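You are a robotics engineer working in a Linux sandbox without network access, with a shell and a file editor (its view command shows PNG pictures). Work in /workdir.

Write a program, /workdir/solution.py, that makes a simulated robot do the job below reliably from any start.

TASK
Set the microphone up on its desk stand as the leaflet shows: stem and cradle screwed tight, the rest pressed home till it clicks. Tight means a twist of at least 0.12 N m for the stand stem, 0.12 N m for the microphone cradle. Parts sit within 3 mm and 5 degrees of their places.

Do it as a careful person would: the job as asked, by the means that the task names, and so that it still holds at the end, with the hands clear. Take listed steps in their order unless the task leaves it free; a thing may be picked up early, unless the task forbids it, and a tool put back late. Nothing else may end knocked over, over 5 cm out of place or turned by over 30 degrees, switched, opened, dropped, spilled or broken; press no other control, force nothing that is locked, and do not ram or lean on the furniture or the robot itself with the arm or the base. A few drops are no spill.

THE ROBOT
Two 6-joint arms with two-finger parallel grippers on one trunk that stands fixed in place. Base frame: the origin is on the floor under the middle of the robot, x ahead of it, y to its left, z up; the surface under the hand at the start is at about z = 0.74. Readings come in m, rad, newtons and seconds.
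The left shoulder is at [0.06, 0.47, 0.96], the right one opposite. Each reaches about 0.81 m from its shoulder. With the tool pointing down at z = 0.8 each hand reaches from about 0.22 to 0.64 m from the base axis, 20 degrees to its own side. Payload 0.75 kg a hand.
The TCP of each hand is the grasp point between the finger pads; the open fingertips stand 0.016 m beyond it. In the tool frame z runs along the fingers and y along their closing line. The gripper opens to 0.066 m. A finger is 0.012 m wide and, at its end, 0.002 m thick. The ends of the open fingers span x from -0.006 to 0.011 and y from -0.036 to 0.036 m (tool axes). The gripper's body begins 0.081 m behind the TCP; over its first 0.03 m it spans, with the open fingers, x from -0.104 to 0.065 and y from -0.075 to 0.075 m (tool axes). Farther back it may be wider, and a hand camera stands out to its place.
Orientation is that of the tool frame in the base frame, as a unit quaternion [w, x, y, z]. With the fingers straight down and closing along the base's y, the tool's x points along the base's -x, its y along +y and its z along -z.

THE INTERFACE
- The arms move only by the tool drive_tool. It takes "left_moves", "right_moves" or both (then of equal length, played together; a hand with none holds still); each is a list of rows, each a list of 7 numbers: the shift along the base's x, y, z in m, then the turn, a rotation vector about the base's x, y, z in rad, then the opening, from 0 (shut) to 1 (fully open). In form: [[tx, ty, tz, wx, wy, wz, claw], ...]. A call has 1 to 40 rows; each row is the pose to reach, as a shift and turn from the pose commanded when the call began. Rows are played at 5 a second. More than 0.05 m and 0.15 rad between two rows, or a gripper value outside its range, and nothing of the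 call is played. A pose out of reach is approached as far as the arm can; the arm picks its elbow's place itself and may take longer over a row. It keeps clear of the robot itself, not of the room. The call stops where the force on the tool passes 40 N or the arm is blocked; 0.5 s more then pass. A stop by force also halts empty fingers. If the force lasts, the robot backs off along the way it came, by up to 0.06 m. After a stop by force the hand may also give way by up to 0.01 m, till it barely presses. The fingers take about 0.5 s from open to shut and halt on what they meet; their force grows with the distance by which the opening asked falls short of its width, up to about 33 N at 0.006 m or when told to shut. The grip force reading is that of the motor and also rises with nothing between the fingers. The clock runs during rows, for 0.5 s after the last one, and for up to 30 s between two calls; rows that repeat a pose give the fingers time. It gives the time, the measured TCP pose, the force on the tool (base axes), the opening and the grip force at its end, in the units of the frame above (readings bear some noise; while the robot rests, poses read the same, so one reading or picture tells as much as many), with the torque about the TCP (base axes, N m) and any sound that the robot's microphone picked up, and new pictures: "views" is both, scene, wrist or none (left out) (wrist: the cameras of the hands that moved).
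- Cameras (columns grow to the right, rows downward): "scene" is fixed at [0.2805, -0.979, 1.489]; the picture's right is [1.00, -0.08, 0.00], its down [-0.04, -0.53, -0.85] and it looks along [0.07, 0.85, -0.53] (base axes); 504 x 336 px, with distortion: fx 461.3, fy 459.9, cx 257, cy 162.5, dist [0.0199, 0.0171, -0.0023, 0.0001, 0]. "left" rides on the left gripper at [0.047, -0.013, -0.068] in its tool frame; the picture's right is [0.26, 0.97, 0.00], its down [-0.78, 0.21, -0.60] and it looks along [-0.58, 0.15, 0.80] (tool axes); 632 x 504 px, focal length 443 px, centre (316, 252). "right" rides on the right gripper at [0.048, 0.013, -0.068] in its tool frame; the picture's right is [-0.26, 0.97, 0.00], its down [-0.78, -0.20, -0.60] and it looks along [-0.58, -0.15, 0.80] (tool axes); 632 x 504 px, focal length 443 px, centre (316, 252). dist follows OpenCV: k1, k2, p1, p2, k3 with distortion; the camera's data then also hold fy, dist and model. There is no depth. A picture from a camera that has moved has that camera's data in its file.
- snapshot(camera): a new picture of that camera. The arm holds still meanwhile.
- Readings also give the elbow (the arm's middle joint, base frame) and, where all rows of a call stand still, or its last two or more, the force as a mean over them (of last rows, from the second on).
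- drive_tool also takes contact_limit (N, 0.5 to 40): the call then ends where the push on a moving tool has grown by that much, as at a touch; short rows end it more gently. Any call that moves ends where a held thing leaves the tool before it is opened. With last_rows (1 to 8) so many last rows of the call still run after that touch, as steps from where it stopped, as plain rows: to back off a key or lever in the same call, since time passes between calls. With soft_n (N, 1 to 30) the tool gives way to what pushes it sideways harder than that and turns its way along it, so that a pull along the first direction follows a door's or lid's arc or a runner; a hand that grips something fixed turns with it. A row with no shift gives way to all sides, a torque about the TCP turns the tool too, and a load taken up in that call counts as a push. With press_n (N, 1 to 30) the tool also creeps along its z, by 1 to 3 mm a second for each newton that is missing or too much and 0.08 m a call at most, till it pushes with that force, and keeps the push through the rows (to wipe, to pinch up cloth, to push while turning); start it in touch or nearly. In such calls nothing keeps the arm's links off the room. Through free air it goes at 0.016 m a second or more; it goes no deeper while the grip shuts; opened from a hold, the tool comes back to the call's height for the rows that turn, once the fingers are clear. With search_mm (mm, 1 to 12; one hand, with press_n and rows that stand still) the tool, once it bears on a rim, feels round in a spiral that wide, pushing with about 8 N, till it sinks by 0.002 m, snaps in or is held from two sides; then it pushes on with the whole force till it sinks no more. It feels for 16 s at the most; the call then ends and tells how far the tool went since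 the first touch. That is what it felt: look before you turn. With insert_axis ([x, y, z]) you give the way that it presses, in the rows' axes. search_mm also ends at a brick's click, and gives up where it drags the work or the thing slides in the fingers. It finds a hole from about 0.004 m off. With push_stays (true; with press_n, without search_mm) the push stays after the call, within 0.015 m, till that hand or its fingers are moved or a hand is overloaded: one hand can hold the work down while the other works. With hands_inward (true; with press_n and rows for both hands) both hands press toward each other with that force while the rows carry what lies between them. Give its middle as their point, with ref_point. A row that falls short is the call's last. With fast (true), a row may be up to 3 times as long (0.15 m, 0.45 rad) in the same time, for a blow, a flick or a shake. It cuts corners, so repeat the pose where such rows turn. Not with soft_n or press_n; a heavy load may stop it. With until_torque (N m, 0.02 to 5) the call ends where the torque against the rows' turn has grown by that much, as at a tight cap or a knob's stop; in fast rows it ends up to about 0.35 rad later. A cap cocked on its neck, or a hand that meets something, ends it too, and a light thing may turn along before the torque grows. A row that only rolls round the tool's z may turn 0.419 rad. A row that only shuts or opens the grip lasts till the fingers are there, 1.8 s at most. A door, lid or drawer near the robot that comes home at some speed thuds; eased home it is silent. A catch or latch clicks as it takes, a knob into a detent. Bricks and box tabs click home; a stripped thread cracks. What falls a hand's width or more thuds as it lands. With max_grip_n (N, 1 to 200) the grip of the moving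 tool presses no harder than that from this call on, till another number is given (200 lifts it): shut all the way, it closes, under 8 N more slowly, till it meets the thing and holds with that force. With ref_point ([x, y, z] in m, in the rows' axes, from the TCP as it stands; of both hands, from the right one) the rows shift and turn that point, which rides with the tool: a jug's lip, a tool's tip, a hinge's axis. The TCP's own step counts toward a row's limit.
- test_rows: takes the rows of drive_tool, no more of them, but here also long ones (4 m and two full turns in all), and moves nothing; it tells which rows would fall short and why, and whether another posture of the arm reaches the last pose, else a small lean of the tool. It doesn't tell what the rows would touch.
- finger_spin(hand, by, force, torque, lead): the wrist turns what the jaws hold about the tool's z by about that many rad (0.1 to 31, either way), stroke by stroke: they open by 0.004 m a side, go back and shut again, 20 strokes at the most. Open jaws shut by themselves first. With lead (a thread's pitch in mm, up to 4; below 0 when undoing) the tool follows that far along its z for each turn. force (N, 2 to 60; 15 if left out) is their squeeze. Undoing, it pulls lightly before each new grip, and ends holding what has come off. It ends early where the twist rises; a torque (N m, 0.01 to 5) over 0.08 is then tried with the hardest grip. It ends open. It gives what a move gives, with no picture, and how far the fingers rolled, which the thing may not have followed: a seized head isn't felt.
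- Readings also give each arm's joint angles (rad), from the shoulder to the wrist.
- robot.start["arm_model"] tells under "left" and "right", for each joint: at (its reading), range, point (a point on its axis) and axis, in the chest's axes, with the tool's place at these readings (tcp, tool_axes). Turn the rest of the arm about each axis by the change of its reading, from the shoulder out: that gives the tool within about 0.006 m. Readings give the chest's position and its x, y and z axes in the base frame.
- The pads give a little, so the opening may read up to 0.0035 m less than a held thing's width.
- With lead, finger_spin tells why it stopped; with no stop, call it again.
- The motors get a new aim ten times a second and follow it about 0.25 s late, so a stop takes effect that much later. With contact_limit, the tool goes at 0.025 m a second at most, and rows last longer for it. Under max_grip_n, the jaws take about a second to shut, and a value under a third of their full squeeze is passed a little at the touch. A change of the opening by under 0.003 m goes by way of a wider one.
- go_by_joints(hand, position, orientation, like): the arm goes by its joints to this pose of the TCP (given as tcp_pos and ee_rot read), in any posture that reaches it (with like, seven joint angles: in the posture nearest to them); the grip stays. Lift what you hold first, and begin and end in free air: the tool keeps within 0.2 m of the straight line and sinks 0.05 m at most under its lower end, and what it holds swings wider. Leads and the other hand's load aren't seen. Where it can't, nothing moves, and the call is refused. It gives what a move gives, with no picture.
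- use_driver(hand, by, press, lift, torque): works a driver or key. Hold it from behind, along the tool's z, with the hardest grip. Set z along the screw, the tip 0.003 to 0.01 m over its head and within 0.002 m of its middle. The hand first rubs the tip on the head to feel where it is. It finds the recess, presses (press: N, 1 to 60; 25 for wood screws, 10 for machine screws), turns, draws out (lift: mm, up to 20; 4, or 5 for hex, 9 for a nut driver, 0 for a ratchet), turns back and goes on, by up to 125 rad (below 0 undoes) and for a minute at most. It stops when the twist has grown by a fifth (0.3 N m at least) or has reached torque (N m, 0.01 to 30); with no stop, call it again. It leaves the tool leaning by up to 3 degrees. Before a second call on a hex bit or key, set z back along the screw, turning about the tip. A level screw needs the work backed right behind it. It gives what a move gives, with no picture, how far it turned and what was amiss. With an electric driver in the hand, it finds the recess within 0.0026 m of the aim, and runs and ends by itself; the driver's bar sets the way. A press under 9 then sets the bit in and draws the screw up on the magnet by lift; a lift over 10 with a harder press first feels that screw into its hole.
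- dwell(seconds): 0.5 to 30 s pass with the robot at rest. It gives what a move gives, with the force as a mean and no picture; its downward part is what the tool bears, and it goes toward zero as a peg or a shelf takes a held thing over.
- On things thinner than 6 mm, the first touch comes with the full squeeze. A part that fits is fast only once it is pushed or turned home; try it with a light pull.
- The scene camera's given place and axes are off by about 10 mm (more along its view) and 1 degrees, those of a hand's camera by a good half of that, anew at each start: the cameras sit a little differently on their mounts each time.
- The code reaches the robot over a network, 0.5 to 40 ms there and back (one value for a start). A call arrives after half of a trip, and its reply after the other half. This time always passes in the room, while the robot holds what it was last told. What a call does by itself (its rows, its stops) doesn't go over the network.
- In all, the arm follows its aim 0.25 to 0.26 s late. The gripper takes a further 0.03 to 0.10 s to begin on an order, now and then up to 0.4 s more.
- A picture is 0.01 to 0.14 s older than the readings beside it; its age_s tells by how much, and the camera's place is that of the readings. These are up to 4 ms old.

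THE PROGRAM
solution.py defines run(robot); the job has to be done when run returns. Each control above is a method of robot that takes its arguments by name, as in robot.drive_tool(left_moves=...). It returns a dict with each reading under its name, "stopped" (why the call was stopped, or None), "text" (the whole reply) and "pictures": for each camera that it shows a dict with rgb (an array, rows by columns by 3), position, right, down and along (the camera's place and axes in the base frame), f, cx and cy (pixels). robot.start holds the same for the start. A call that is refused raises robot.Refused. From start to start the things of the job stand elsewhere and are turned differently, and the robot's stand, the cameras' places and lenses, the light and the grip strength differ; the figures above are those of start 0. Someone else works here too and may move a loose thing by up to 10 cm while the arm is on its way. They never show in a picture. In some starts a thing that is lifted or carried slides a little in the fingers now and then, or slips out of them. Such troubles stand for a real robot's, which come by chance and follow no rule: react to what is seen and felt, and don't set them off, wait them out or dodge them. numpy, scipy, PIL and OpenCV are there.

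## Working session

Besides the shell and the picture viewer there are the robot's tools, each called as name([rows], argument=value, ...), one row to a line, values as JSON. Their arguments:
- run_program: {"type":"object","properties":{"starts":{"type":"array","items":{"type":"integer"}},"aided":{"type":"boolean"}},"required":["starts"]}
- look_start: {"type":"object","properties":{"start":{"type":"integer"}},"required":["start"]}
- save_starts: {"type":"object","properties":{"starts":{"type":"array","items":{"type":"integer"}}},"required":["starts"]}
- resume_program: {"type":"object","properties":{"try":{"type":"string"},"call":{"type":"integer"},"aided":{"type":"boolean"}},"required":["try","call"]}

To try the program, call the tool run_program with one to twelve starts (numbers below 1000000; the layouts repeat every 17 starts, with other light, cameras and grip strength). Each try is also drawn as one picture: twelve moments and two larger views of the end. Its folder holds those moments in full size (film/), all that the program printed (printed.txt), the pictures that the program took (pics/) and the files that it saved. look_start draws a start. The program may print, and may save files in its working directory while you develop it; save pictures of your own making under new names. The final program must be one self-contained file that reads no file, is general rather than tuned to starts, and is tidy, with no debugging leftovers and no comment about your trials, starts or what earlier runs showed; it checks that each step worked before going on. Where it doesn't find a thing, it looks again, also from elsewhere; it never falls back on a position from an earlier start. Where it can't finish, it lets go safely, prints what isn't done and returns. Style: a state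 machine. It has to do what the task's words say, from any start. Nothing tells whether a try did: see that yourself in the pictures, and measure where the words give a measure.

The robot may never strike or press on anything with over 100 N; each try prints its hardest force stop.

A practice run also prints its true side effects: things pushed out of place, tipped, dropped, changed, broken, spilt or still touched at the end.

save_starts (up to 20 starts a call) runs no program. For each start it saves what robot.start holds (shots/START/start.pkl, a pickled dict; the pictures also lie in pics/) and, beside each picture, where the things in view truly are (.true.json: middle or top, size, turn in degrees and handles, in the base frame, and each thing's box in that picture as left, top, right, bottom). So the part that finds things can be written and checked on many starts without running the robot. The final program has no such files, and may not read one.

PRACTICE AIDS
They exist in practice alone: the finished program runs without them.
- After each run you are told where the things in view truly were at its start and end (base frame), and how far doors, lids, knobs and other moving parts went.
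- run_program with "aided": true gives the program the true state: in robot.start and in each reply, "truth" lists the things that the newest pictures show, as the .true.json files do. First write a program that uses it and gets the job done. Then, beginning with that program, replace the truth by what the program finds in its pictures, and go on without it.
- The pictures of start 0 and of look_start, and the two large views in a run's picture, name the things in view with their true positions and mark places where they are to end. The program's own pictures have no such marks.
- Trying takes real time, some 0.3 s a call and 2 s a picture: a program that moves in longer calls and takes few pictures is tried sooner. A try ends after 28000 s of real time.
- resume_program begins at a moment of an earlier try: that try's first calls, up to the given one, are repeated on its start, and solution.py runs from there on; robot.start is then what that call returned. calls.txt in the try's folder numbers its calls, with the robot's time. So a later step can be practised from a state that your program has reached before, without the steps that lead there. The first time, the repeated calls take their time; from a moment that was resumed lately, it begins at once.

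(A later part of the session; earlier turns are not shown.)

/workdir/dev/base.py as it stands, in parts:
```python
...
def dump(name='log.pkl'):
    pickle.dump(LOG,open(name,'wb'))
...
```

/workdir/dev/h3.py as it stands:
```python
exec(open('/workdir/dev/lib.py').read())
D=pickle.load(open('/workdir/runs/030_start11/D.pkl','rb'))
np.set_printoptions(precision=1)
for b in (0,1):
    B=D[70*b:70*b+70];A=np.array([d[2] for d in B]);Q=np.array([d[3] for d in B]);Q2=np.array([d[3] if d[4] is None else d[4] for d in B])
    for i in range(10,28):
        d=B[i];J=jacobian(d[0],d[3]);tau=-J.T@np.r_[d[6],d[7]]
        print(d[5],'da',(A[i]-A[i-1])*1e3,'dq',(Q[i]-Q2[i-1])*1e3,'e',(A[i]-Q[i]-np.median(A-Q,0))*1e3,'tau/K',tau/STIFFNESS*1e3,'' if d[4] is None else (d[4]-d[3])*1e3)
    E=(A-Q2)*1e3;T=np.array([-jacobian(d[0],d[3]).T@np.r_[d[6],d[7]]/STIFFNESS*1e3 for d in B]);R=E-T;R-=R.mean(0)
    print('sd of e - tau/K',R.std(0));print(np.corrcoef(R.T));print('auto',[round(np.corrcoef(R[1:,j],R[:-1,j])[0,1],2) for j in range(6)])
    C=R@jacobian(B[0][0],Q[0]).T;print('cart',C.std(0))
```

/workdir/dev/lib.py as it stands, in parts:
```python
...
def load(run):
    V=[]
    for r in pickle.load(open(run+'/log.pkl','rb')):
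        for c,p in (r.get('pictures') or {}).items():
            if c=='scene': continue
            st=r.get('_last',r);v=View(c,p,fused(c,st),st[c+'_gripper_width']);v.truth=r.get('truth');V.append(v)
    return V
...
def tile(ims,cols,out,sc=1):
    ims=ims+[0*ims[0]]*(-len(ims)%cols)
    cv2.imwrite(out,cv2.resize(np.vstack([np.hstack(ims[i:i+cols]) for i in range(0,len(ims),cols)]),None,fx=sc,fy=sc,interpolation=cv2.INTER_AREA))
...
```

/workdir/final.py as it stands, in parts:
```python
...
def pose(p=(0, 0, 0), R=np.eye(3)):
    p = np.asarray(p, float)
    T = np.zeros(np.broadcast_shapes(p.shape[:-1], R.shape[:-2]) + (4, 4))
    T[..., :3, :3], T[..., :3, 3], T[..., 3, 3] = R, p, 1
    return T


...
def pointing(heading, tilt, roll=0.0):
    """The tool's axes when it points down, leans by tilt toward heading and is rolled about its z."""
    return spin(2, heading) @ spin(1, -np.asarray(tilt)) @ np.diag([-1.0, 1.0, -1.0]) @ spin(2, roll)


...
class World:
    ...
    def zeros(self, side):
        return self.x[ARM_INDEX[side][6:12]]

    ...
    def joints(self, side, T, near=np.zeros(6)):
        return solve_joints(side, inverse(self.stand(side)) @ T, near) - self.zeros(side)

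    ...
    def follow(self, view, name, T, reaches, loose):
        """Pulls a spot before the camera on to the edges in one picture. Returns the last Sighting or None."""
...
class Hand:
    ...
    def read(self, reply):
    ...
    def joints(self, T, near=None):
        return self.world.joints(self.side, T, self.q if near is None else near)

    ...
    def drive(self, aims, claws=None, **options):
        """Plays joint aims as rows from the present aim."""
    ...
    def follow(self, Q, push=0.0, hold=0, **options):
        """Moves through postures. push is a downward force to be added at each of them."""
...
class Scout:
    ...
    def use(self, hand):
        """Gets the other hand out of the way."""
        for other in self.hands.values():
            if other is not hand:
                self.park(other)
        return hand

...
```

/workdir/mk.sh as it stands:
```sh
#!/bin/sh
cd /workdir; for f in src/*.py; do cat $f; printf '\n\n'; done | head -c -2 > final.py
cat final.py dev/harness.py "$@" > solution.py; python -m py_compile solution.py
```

```bash
cd /workdir && export OMP_NUM_THREADS=1 OPENBLAS_NUM_THREADS=1; mkdir -p bak && cp -r src bak/src_a && cat dev/lib.py && python dev/h3.py && python dev/h2.py
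```

```text
import glob,pickle,time,sys,json
exec(''.join(open(f).read()+'\n' for f in sorted(glob.glob('/workdir/src/[0-7]*.py'))))
np.set_printoptions(precision=4, suppress=True, linewidth=170)
NAMES={'stand stem':'stem','microphone body':'body','mesh grille':'grille','microphone cradle':'cradle','stand base':'base','shield holder':'holder','pop shield':'shield'}
def fused(side,r):
    q=np.delete(r[side+'_joint angles'],2)*JOINT_SIGN[side];T=chain(side,q)[0];W=np.array([3.]*3+[1.]*3)
    e=np.r_[r[side+'_tcp_pos']-T[:3,3],unrot(from_quaternion(r[side+'_ee_rot'])@T[:3,:3].T)];J=jacobian(side,q)*W[:,None]
    return q+np.linalg.solve(J.T@J+np.eye(6),J.T@(W*e))
def load(run):
    V=[]
    for r in pickle.load(open(run+'/log.pkl','rb')):
        for c,p in (r.get('pictures') or {}).items():
            if c=='scene': continue
            st=r.get('_last',r);v=View(c,p,fused(c,st),st[c+'_gripper_width']);v.truth=r.get('truth');V.append(v)
    return V
def true_poses(things):
    P={}
    for t in things:
        n=NAMES.get(t['name'])
        if not n: continue
        R=rot([0,0,np.radians(t['yaw'])]);p=np.array([*t['centre'][:2],0.74])
        if n=='base': p-=R@[0.008,0,0]
        P[n]=pose(p,R)
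    return P
def shot_truth(s):
    P={}
    for f in glob.glob('/workdir/shots/%d/pics/*.true.json'%(s%17)):
        j=json.load(open(f));P.update(true_poses(j if isinstance(j,list) else j['things']))
    return P
def draw(w,v,names=None,sc=1,up=True):
    im=cv2.resize((255*(v.rgb[...,::-1]/255.)**.7).astype(np.uint8),None,fx=sc,fy=sc,interpolation=cv2.INTER_CUBIC);m=w.mount(v.side)
    for n in names or w.things:
        if w.held_by(n) not in(None,v.side): continue
        T=w.before_camera(v,n);eye=inverse(T)[:3,3];p,t,k=SHAPES[n].outline(eye);h=SHAPES[n].solids.hides(eye,p)|fingers_hide(v.width,m[:3,3],apply(m@T,p))
        for u in v.project(apply(T,p[~h])):
            if (abs(u)<2000).all(): cv2.circle(im,tuple(((u+.5)*sc).astype(int).tolist()),0 if sc<2 else 1,(0,255,0),-1)
    return np.ascontiguousarray(im[::-1,::-1]) if up else im
def tile(ims,cols,out,sc=1):
    ims=ims+[0*ims[0]]*(-len(ims)%cols)
    cv2.imwrite(out,cv2.resize(np.vstack([np.hstack(ims[i:i+cols]) for i in range(0,len(ims),cols)]),None,fx=sc,fy=sc,interpolation=cv2.INTER_AREA))
def thaw(run):
    d=pickle.load(open(run+'/state.pkl','rb'));V=[]
    for r in d['views']:
        v=View.__new__(View);v.__dict__.update(r);v.size=np.array([632,504]);v.centre=np.array([315.5,251.5]);v.sightings,v.block,v.maps={},None,{};v.open_pixels=np.ones((504,632),bool);V.append(v)
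    return V,d
3 da [ -6.4   2.  -16.9   8.   -8.7  -4. ] dq [ 0.2  5.  -8.7  6.3  0.  -5.8] e [-4.5 20.5 -7.   5.9 -3.9 -0.1] tau/K [  6.3  -3.5 -11.3  19.  -54.    0.7] 
6 da [  7.5 -27.8  -2.    8.   -8.    9. ] dq [  1.3  -6.2  -8.3   8.9 -13.2   4. ] e [ 1.7 -1.1 -0.8  5.   1.2  5. ] tau/K [-3.9  0.4 11.1 -0.4 59.3  2.6] 
1 da [  4.   29.5  13.7   0.   -2.  -12.7] dq [ 1.7  2.1 12.4  7.3 -2.8 -8.8] e [ 4.  26.4  0.5 -2.3  2.1  1.2] tau/K [-8.8  5.8  4.8 -4.2  0.1  1.4] [ 0.2  0.1  0.9  0.1 -0.5  0.1]
1 da [  0.  -24.4   2.    2.   -2.    9.8] dq [ 1.4 -0.2  9.2 -0.2 -5.  10.6] e [ 2.3  2.1 -7.5 -0.2  5.6  0.3] tau/K [ -4.4  -0.4  13.5 -10.6  74.7   0.5] 
3 da [ -7.2   0.  -15.2   0.    7.3   8. ] dq [ -1.4  -0.8 -11.9  -0.2   7.1   3.1] e [ -3.4   2.9 -10.8   0.1   5.8   5.2] tau/K [-9.7 -7.3 -6.5 -7.5 -3.6  0.3] 
6 da [ 8.2 -8.  22.3  2.  -7.3  8. ] dq [ 1.5 -5.7 12.   0.9 -7.2  5.4] e [ 3.2  0.5 -0.5  1.2  5.7  7.7] tau/K [ 2.6  1.6 14.4  5.6 72.5  0.5] [ 0.  -1.2  1.6  0.  -0.3 -0. ]
1 da [-8.6 -8.   1.   4.   0.   2. ] dq [ 0.  -2.   0.2  3.8  6.   6.9] e [-5.4 -4.2 -1.3  1.4  0.1  2.9] tau/K [ 0.2 -2.7  7.4  3.5 50.  -0.5] 
1 da [  5.8   0.  -18.3   2.    0.    0. ] dq [ -0.1  -1.8 -19.1   0.2   2.9   0.1] e [ 0.5 -2.4 -0.5  3.2 -2.8  2.8] tau/K [ 1.2 -5.3 -3.4  8.6  2.9 -0.8] 
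3 da [ 2.  -8.  15.7  2.  -1.   8. ] dq [ 0.5 -6.8 10.3  4.9 -7.3  2.3] e [ 2.  -3.6  4.9  0.3  3.5  8.5] tau/K [-1.3  1.9 12.6  2.9 66.1  1.3] [ 0.1 -0.2  0.1  0.   0.2  0. ]
6 da [ 1.  29.8  1.   4.   6.4  8. ] dq [ 2.7  1.8  6.7  1.1  6.4 13.8] e [ 0.2 24.7 -1.   3.1  3.2  2.6] tau/K [  7.8  -0.6  -5.3  20.5 -25.   -1.5] 
1 da [  4.    4.  -19.8   2.    4.    2. ] dq [  2.2   7.2 -16.1   2.4   9.5   3.4] e [ 2.  21.4 -4.7  2.7 -2.2  1.3] tau/K [ -3.4  -4.3 -12.6   6.4 -54.5   2. ] 
1 da [-12.2   4.   10.3  -7.1   4.    1. ] dq [-1.8  2.2  7.1 -5.7 -5.   1.5] e [-8.4 23.2 -1.6  1.3  6.8  0.8] tau/K [ -3.4  -0.2  -5.9   6.4 -30.    3.2] [-1.8  1.1  0.3 -0.4  1.9  1.9]
3 da [  7.  -26.9   8.    9.6  -7.6   4. ] dq [-0.  -1.6  3.7  9.9 -5.4 -0.6] e [ 0.4 -3.2  2.5  1.5  2.7  3.5] tau/K [ 8.4  3.4 15.5 13.4 71.7  1.2] 
6 da [-5.4 31.3  1.   1.  -1.   1. ] dq [-1.2  3.9  0.2  2.8  3.4  2.7] e [-3.7 24.2  3.3 -0.3 -1.7  1.7] tau/K [ -1.7   2.6   0.2   1.7 -12.7   3.1] 
1 da [-8.   1.   2.  -8.2  7.  -8.3] dq [-7.3  3.9  1.8 -6.4  2.5 -7.4] e [-4.4 21.3  3.4 -2.2  2.8  0.9] tau/K [  1.7   1.6  -3.2  -4.1 -21.1   1. ] [ 0.1  0.1 -0.2 -1.   0.5 -0. ]
1 da [  3.5 -30.    4.   -8.    0.    8.3] dq [ 0.1  0.2 -0.1 -7.6  5.9  4.5] e [-1.1 -9.   7.7 -1.6 -3.6  4.7] tau/K [ -7.5  -2.    5.8 -21.4  45.2  -2.1] 
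3 da [ 8.   0.   0.   0.   8.  -6.8] dq [ 1.5 -5.3  2.9 -0.3  0.9 -1.5] e [ 5.4 -3.7  4.8 -1.3  3.5 -0.6] tau/K [ 4.9  3.1 16.3  2.  79.7  0. ] 
6 da [ 0.  36.4  1.  11.   0.  -1. ] dq [ 3.8  5.   3.9  9.7  3.9 -1.4] e [ 1.6 27.8  1.8 -0.1 -0.4 -0.2] tau/K [ 2.9  2.7  1.4 14.2 -6.7 -0.2] [ 0.1  0.2  0.   0.  -0.2  0. ]
sd of e - tau/K [ 5.5 11.6  8.6 12.1 36.5  3.2]
[[ 1.   0.1 -0.1  0.7  0.1 -0.1]
 [ 0.1  1.   0.3 -0.   0.9 -0.1]
 [-0.1  0.3  1.  -0.3  0.6 -0.2]
 [ 0.7 -0.  -0.3  1.  -0.1 -0.2]
 [ 0.1  0.9  0.6 -0.1  1.  -0.2]
 [-0.1 -0.1 -0.2 -0.2 -0.2  1. ]]
auto [np.float64(0.07), np.float64(0.28), np.float64(0.17), np.float64(0.11), np.float64(0.13), np.float64(0.05)]
cart [ 6.   6.7  7.1 41.2 34.2  7.8]
3 da [-9.   4.   2.  -8.6  2.   0. ] dq [-3.4  1.8  8.9 -5.1 -3.2 -2.9] e [ 1.7  4.   2.9 -8.2  6.4  8.9] tau/K [ 7.5  0.7 -1.5  2.1 -2.9 -2.3] 
6 da [ -4.  -29.1 -11.6  -1.   -7.7   8.4] dq [-1.6 -5.  -9.  -9.1  1.4 15. ] e [ -0.7 -20.2   0.3  -0.1  -2.8   2.4] tau/K [-15.5  -5.9  -1.   -3.7   2.2   7.9] 
1 da [-4.  20.  14.6 -2.   0.   2. ] dq [-4.4 -1.6  4.8 -0.3 -5.1  4.4] e [-0.3  1.4 10.1 -1.8  2.4 -0.1] tau/K [ 0.9  3.9  4.2  0.   6.3 -3.4] [-0.8  0.5  1.   0.4 -1.  -0.2]
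1 da [ -1.  -23.9   0.   12.9   5.6 -13.8] dq [-0.6 -4.1 -0.3 -0.3  4.1 -3.8] e [  0.  -18.9   9.4  11.1   5.   -9.8] tau/K [ 1.3 -5.2  5.8 -4.8 30.6 -7.4] 
3 da [-8.  25.3  0.   0.   1.  -4. ] dq [ -5.5   0.6   3.7  10.8   2.5 -10.3] e [-2.5  5.9  5.7  0.3  3.5 -3.5] tau/K [ 7.3  3.7  4.   0.7  8.3 -5.3] 
6 da [ -4.  -24.1   0.    4.    2.   -2. ] dq [-2.6 -0.1  0.4 -0.1  9.  -2.6] e [ -3.9 -18.2   5.3   4.3  -3.5  -2.9] tau/K [-8.9 -4.  -1.3  1.4  2.3  7.5] [-0.6 -0.3 -0.2  1.5  0.1 -2.3]
1 da [ -8.   24.7 -15.8   8.   -7.9   4.2] dq [-8.3  4.8 -8.9  6.8 -7.  -0.1] e [-2.9  1.9 -1.3  4.1 -4.5  3.7] tau/K [ -7.3  -1.3  -9.7  -6.8 -34.6   4.4] 
1 da [ 9.2  1.  17.4 -6.7 -1.   0. ] dq [ 6.   0.8  5.9 -9.2 -5.9 12.3] e [ 0.2  2.1 10.2  6.6  0.4 -8.6] tau/K [-2.3  5.5  8.1  1.4 17.  -1.7] 
3 da [ -4.6 -17.8 -12.9   9.    4.3   1. ] dq [ 0.  -0.   1.4  2.4  5.6  4.7] e [ -4.4 -15.7  -4.   13.2  -0.8 -12.3] tau/K [ 5.8 -7.6 -7.  -1.6 -9.2 -0.9] [-0.4 -0.5 -1.9 -0.4  1.  -0.2]
6 da [ 0.  -1.  -8.   2.   1.  -5.4] dq [ 0.3 -0.3 -7.3  0.6  1.8 -2.5] e [ -4.3 -16.   -2.9  14.9  -2.7 -14.9] tau/K [ 2.5 -8.1 -7.  -5.  -8.8 -2.1] 
1 da [-8.  23.7 21.7  0.   2.  13.4] dq [-6.4  0.5 13.9  5.5  0.4 10. ] e [ -5.8   7.2   4.9   9.4  -1.  -11.6] tau/K [-0.9  5.6  8.8 -0.5 19.7 -5. ] 
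1 da [ -4.    1.    0.  -12.9   8.    0. ] dq [-10.3   1.9   2.4   7.5   0.3 -20.8] e [  0.5   6.3   2.5 -11.1   6.7   9.3] tau/K [-12.8   1.5   1.8  -0.6   7.7   7.5] [-0.1 -0.4  1.4  0.6 -0.6 -0.3]
3 da [ 8.1  8.   8.  -2.   0.   4. ] dq [  7.1  10.1   4.6 -15.3  -0.2  15.6] e [ 1.6  4.6  4.5  1.6  7.4 -2.1] tau/K [17.4  5.3  5.7 10.9 11.7 -5.2] 
6 da [  4.  -22.4   4.    0.    1.    8. ] dq [ 3.7  0.2  0.5 12.3  7.8 -5.1] e [  1.9 -18.1   8.  -10.6   0.6  11. ] tau/K [-16.8  -0.8   5.7  -4.4  18.3   5.2] 
1 da [  8.   -8.    4.   -4.  -13.4   1. ] dq [ 1.6 -7.1  0.3 -8.6 -6.9  3.8] e [  8.3 -18.9  11.7  -6.   -5.8   8.2] tau/K [ 3.4 -1.4  7.7 -0.9 25.1 -8.4] [ 2.3 -1.9  1.4 -7.2 -0.9  8.7]
1 da [  8.    0.  -17.4  -4.    6.6  -6.9] dq [  5.   -1.4  -0.1   1.7  -2.9 -14.6] e [  9.  -15.6  -7.   -4.5   4.5   7.2] tau/K [ 0.3 -6.1 -2.3  0.8 -2.2  2.8] 
3 da [ 1.  19.5 11.8  0.   1.  11.7] dq [ 5.4  0.1  0.  -6.9 -0.1 17.2] e [4.6 3.8 4.8 2.4 5.6 1.7] tau/K [ 7.5  2.   1.8  4.9  4.6 -2.1] 
6 da [  1.    8.  -17.3   5.4  -8.   -7. ] dq [  4.1  12.2 -11.7  -0.2   3.2   1.9] e [ 1.6 -0.4 -0.8  8.  -5.6 -7.2] tau/K [ 13.   -0.3  -8.5  -0.3 -31.4  -4.5] [ 0.7 -0.  -0.5  0.4 -0.3  0.4]
sd of e - tau/K [ 8.8  7.5  3.5 10.5 20.   7.3]
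[[ 1.  -0.2 -0.  -0.  -0.1  0.1]
 [-0.2  1.   0.2  0.1  0.7  0. ]
 [-0.   0.2  1.  -0.   0.3  0.1]
 [-0.   0.1 -0.   1.   0.2 -0.4]
 [-0.1  0.7  0.3  0.2  1.  -0.1]
 [ 0.1  0.   0.1 -0.4 -0.1  1. ]]
auto [np.float64(-0.22), np.float64(0.1), np.float64(0.15), np.float64(0.2), np.float64(-0.04), np.float64(0.28)]
cart [ 3.5  3.6  6.9 21.  19.3 10.4]
('right', 0) [ 0.86  0.47  0.99 -0.    1.67  0.06] creep rms [0.8  0.8  1.61 0.51 0.69 0.52]
   j 0 half 2.8 sd 1.3 1.6;   j 1 half 12.2 sd 6.2 4.7;   j 2 half 2.5 sd 4.7 5.5;   j 3 half 1.5 sd 2.4 2.5;   j 4 half -0.8 sd 3.8 4.1;   j 5 half 1.1 sd 3.0 2.8;
('right', 0.9) [ 0.89 -0.08  1.85 -0.16  0.47  0.2 ] creep rms [0.71 0.65 1.24 1.95 1.2  2.95]
   j 0 half 2.5 sd 3.2 2.6;   j 1 half 9.8 sd 4.5 6.6;   j 2 half 5.0 sd 4.5 3.9;   j 3 half -1.5 sd 7.6 6.3;   j 4 half -0.1 sd 3.4 4.2;   j 5 half -2.7 sd 7.5 8.3;
('left', 0) [-0.86  0.49  0.98 -0.01  1.68 -0.06] creep rms [0.36 1.22 1.62 0.7  1.54 0.58]
   j 0 half 1.9 sd 1.2 1.9;   j 1 half 11.3 sd 11.5 6.3;   j 2 half 0.7 sd 6.5 7.1;   j 3 half 1.4 sd 2.8 2.1;   j 4 half -1.8 sd 5.1 3.7;   j 5 half 1.4 sd 2.6 2.4;
('left', 0.9) [-0.89 -0.07  1.84  0.13  0.47 -0.18] creep rms [0.55 0.84 1.06 2.05 0.93 2.21]
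   j 0 half 0.9 sd 1.8 1.9;   j 1 half 9.5 sd 2.1 5.6;   j 2 half 5.4 sd 2.4 3.1;   j 3 half -3.5 sd 5.9 7.2;   j 4 half 0.6 sd 3.7 3.5;   j 5 half -3.0 sd 7.0 4.8;
```

View /workdir/m1.png

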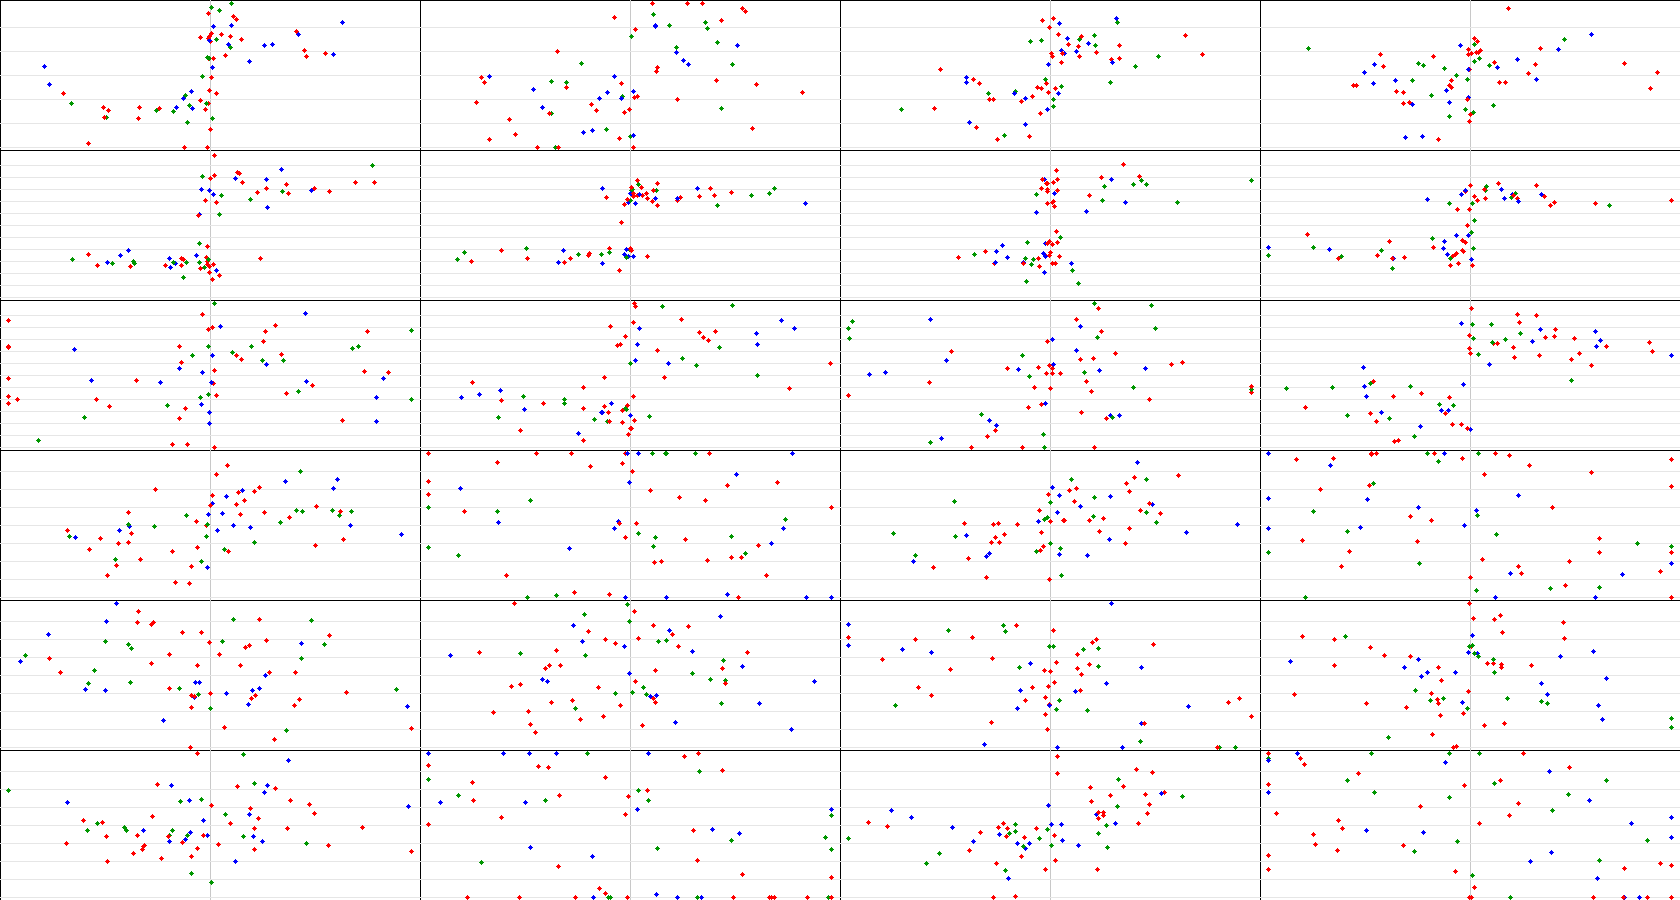

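```bash
cd /workdir && cat > dev/x2.py <<'EOF'
def MAIN(job,spy):
    D=[];side='right';y=-.1
    h=job.hands[side];job.scout.use(h)
    for tilt,z in ((0,1.0),(.9,1.05)):
        g=h.joints(pose((.38,y,z+.03),pointing(-8*y,tilt)),np.zeros(6))
        for part in np.array_split(np.linspace(h.q,g,50),2): h.follow(part)
        a=h.q+h.lead
        for j in range(6):
            st=[.002,.004,.003,.002,.002,.002][j]
            for s in [1]*9+[-1]*14+[1]*7:
                h.lead=a-h.q;a=a+np.eye(6)[j]*s*st;r=h.drive([a])
                D.append((tilt,j,a.copy(),h.q.copy(),h.force.copy(),np.array(r[side+'_wrist_torque']),r['right_joint angles'],r['text']))
    pickle.dump(D,open('D.pkl','wb'))
EOF
./mk.sh dev/x2.py
```

```text
(no output)
```

run_program(starts=[11])

```text
start 11: the program ran to its end; ended at 298 s after 365 calls; force stops 0; side effects: none; picture: runs/031_start11/film.png
truly, at the start (base frame, m): stand stem middle [0.336, -0.196, 0.78], turned 71.0 degrees; microphone cradle middle [0.588, -0.213, 0.763], turned -63.0 degrees; microphone body middle [0.444, -0.204, 0.799], turned -64.0 degrees; mesh grille middle [0.575, 0.025, 0.766], turned -119.0 degrees; pop shield middle [0.447, 0.076, 0.869], turned -7.0 degrees; shield holder middle [0.447, 0.076, 0.752], turned -7.0 degrees; new valve middle [0.45, 0.22, 0.791], turned -90.0 degrees; stand base middle [0.44, -0.078, 0.758], turned -90.0 degrees; valve holder middle [0.45, 0.22, 0.751], turned -90.0 degrees; milky valve middle [0.456, 0.369, 0.828], turned -90.0 degrees; preamp gain knob middle [0.413, 0.331, 0.764], turned to -140.0 degrees (shut -140.0, open 140.0); valve guard middle [0.456, 0.395, 0.859], turned -90.0 degrees; cassette album middle [0.435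, -0.435, 0.774], turned -22.0 degrees; valve middle [0.456, 0.421, 0.828], turned -90.0 degrees
truly, at the end (base frame, m): stand stem middle [0.336, -0.196, 0.78], turned 71.0 degrees; microphone cradle middle [0.588, -0.213, 0.763], turned -63.0 degrees; microphone body middle [0.444, -0.204, 0.799], turned -64.0 degrees; mesh grille middle [0.575, 0.025, 0.766], turned -119.0 degrees; pop shield middle [0.447, 0.076, 0.869], turned -7.0 degrees; thumb nut middle [0.456, 0.463, 0.892], turned -90.0 degrees; valve guard middle [0.456, 0.395, 0.859], turned -90.0 degrees; thumb nut middle [0.456, 0.327, 0.892], turned -90.0 degrees; stand base middle [0.44, -0.078, 0.758], turned -90.0 degrees; valve middle [0.456, 0.421, 0.828], turned -90.0 degrees; milky valve middle [0.456, 0.369, 0.828], turned -90.0 degrees; shield holder middle [0.447, 0.076, 0.752], turned -7.0 degrees; preamp gain knob middle [0.413, 0.331, 0.764], turned to -140.0 degrees (shut -140.0, open 140.0); valve preamp middle [0.48, 0.395, 0.817], turned -90.0 degrees; scrap tray middle [0.47, 0.575, 0.754], turned -88.0 degrees; new valve middle [0.45, 0.22, 0.791], turned -90.0 degrees
truly, parts that move: preamp gain knob turns from -140 (shut) to 140 (open) degrees: -140 at the start, -140 to -140 on the way, -140 at the end
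365 calls, cpu 1 ['not put on', 'not put on', 'not put on', 'not put on', 'not put on']
```

```bash
cd /workdir && export OMP_NUM_THREADS=1 OPENBLAS_NUM_THREADS=1; cat > dev/h4.py <<'EOF'
exec(open('/workdir/dev/lib.py').read())
D=pickle.load(open('/workdir/runs/031_start11/D.pkl','rb'))
W=280;Hh=150;im=np.full((12*Hh//2+0,12*W//2,3),255,np.uint8)
ims=[]
cols=[(0,0,255),(0,160,0),(255,0,0),(0,180,220),(200,0,200),(160,160,0)]
for b in range(12):
    B=D[30*b:30*b+30];A=np.array([d[2] for d in B]);Q=np.array([d[3] for d in B]);j=B[0][1]
    p=D[30*b-1] if b%6 else B[0]
    A=(A-p[2])*1e3;Q=(Q-p[3])*1e3
    im=np.full((400,280,3),255,np.uint8);R=np.abs(A).max()*1.1
    f=lambda v:np.c_[np.arange(30)*9+5,200-v/R*190].astype(np.int32)
    cv2.polylines(im,[f(A[:,j])],False,(150,)*3,1)
    for k in range(6): cv2.polylines(im,[f(Q[:,k])],False,cols[k],2 if k==j else 1)
    cv2.putText(im,'j%d R%.0f'%(j+1,R),(5,390),0,.6,(0,0,0));ims.append(im)
tile(ims,6,'/workdir/m1.png')
print(D[5][7])
EOF
python dev/h4.py
```

```text
clock: 20.3
left_tcp_pos: [0.2675, 0.4706, 1.1073]
left_ee_rot: [0.051, 0.0, 0.999, 0.001]
left_wrist_force: [1.9, -0.5, 1.2]
left_wrist_torque: [0.0, 0.11, 0.01]
left_gripper_width: 0.0659
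left_finger_force: 0.0
left_joint angles: [-0.002, -0.553, 0.0, 1.923, -0.002, 1.669, -0.002]
left_elbow: [-0.0471, 0.4701, 1.247]
right_tcp_pos: [0.3788, -0.0966, 1.0292]
right_ee_rot: [0.004, -0.392, 0.92, 0.003]
right_wrist_force: [1.5, 3.5, 2.5]
right_wrist_torque: [-0.02, -0.07, -0.02]
right_gripper_width: 0.0659
right_finger_force: 0.1
right_joint angles: [0.864, 0.476, 0.0, 0.995, 0.002, 1.66, 0.056]
right_elbow: [0.184, -0.3249, 1.199]
right joints allow a turn about the tool's z of: [2.967, -2.967]
chest position: [0.0001, -0.0001, 0.96]
chest axes: [[1.0, 0.0, 0.0], [0.0, 1.0, 0.0], [0.0, 0.0, 1.0]]
```

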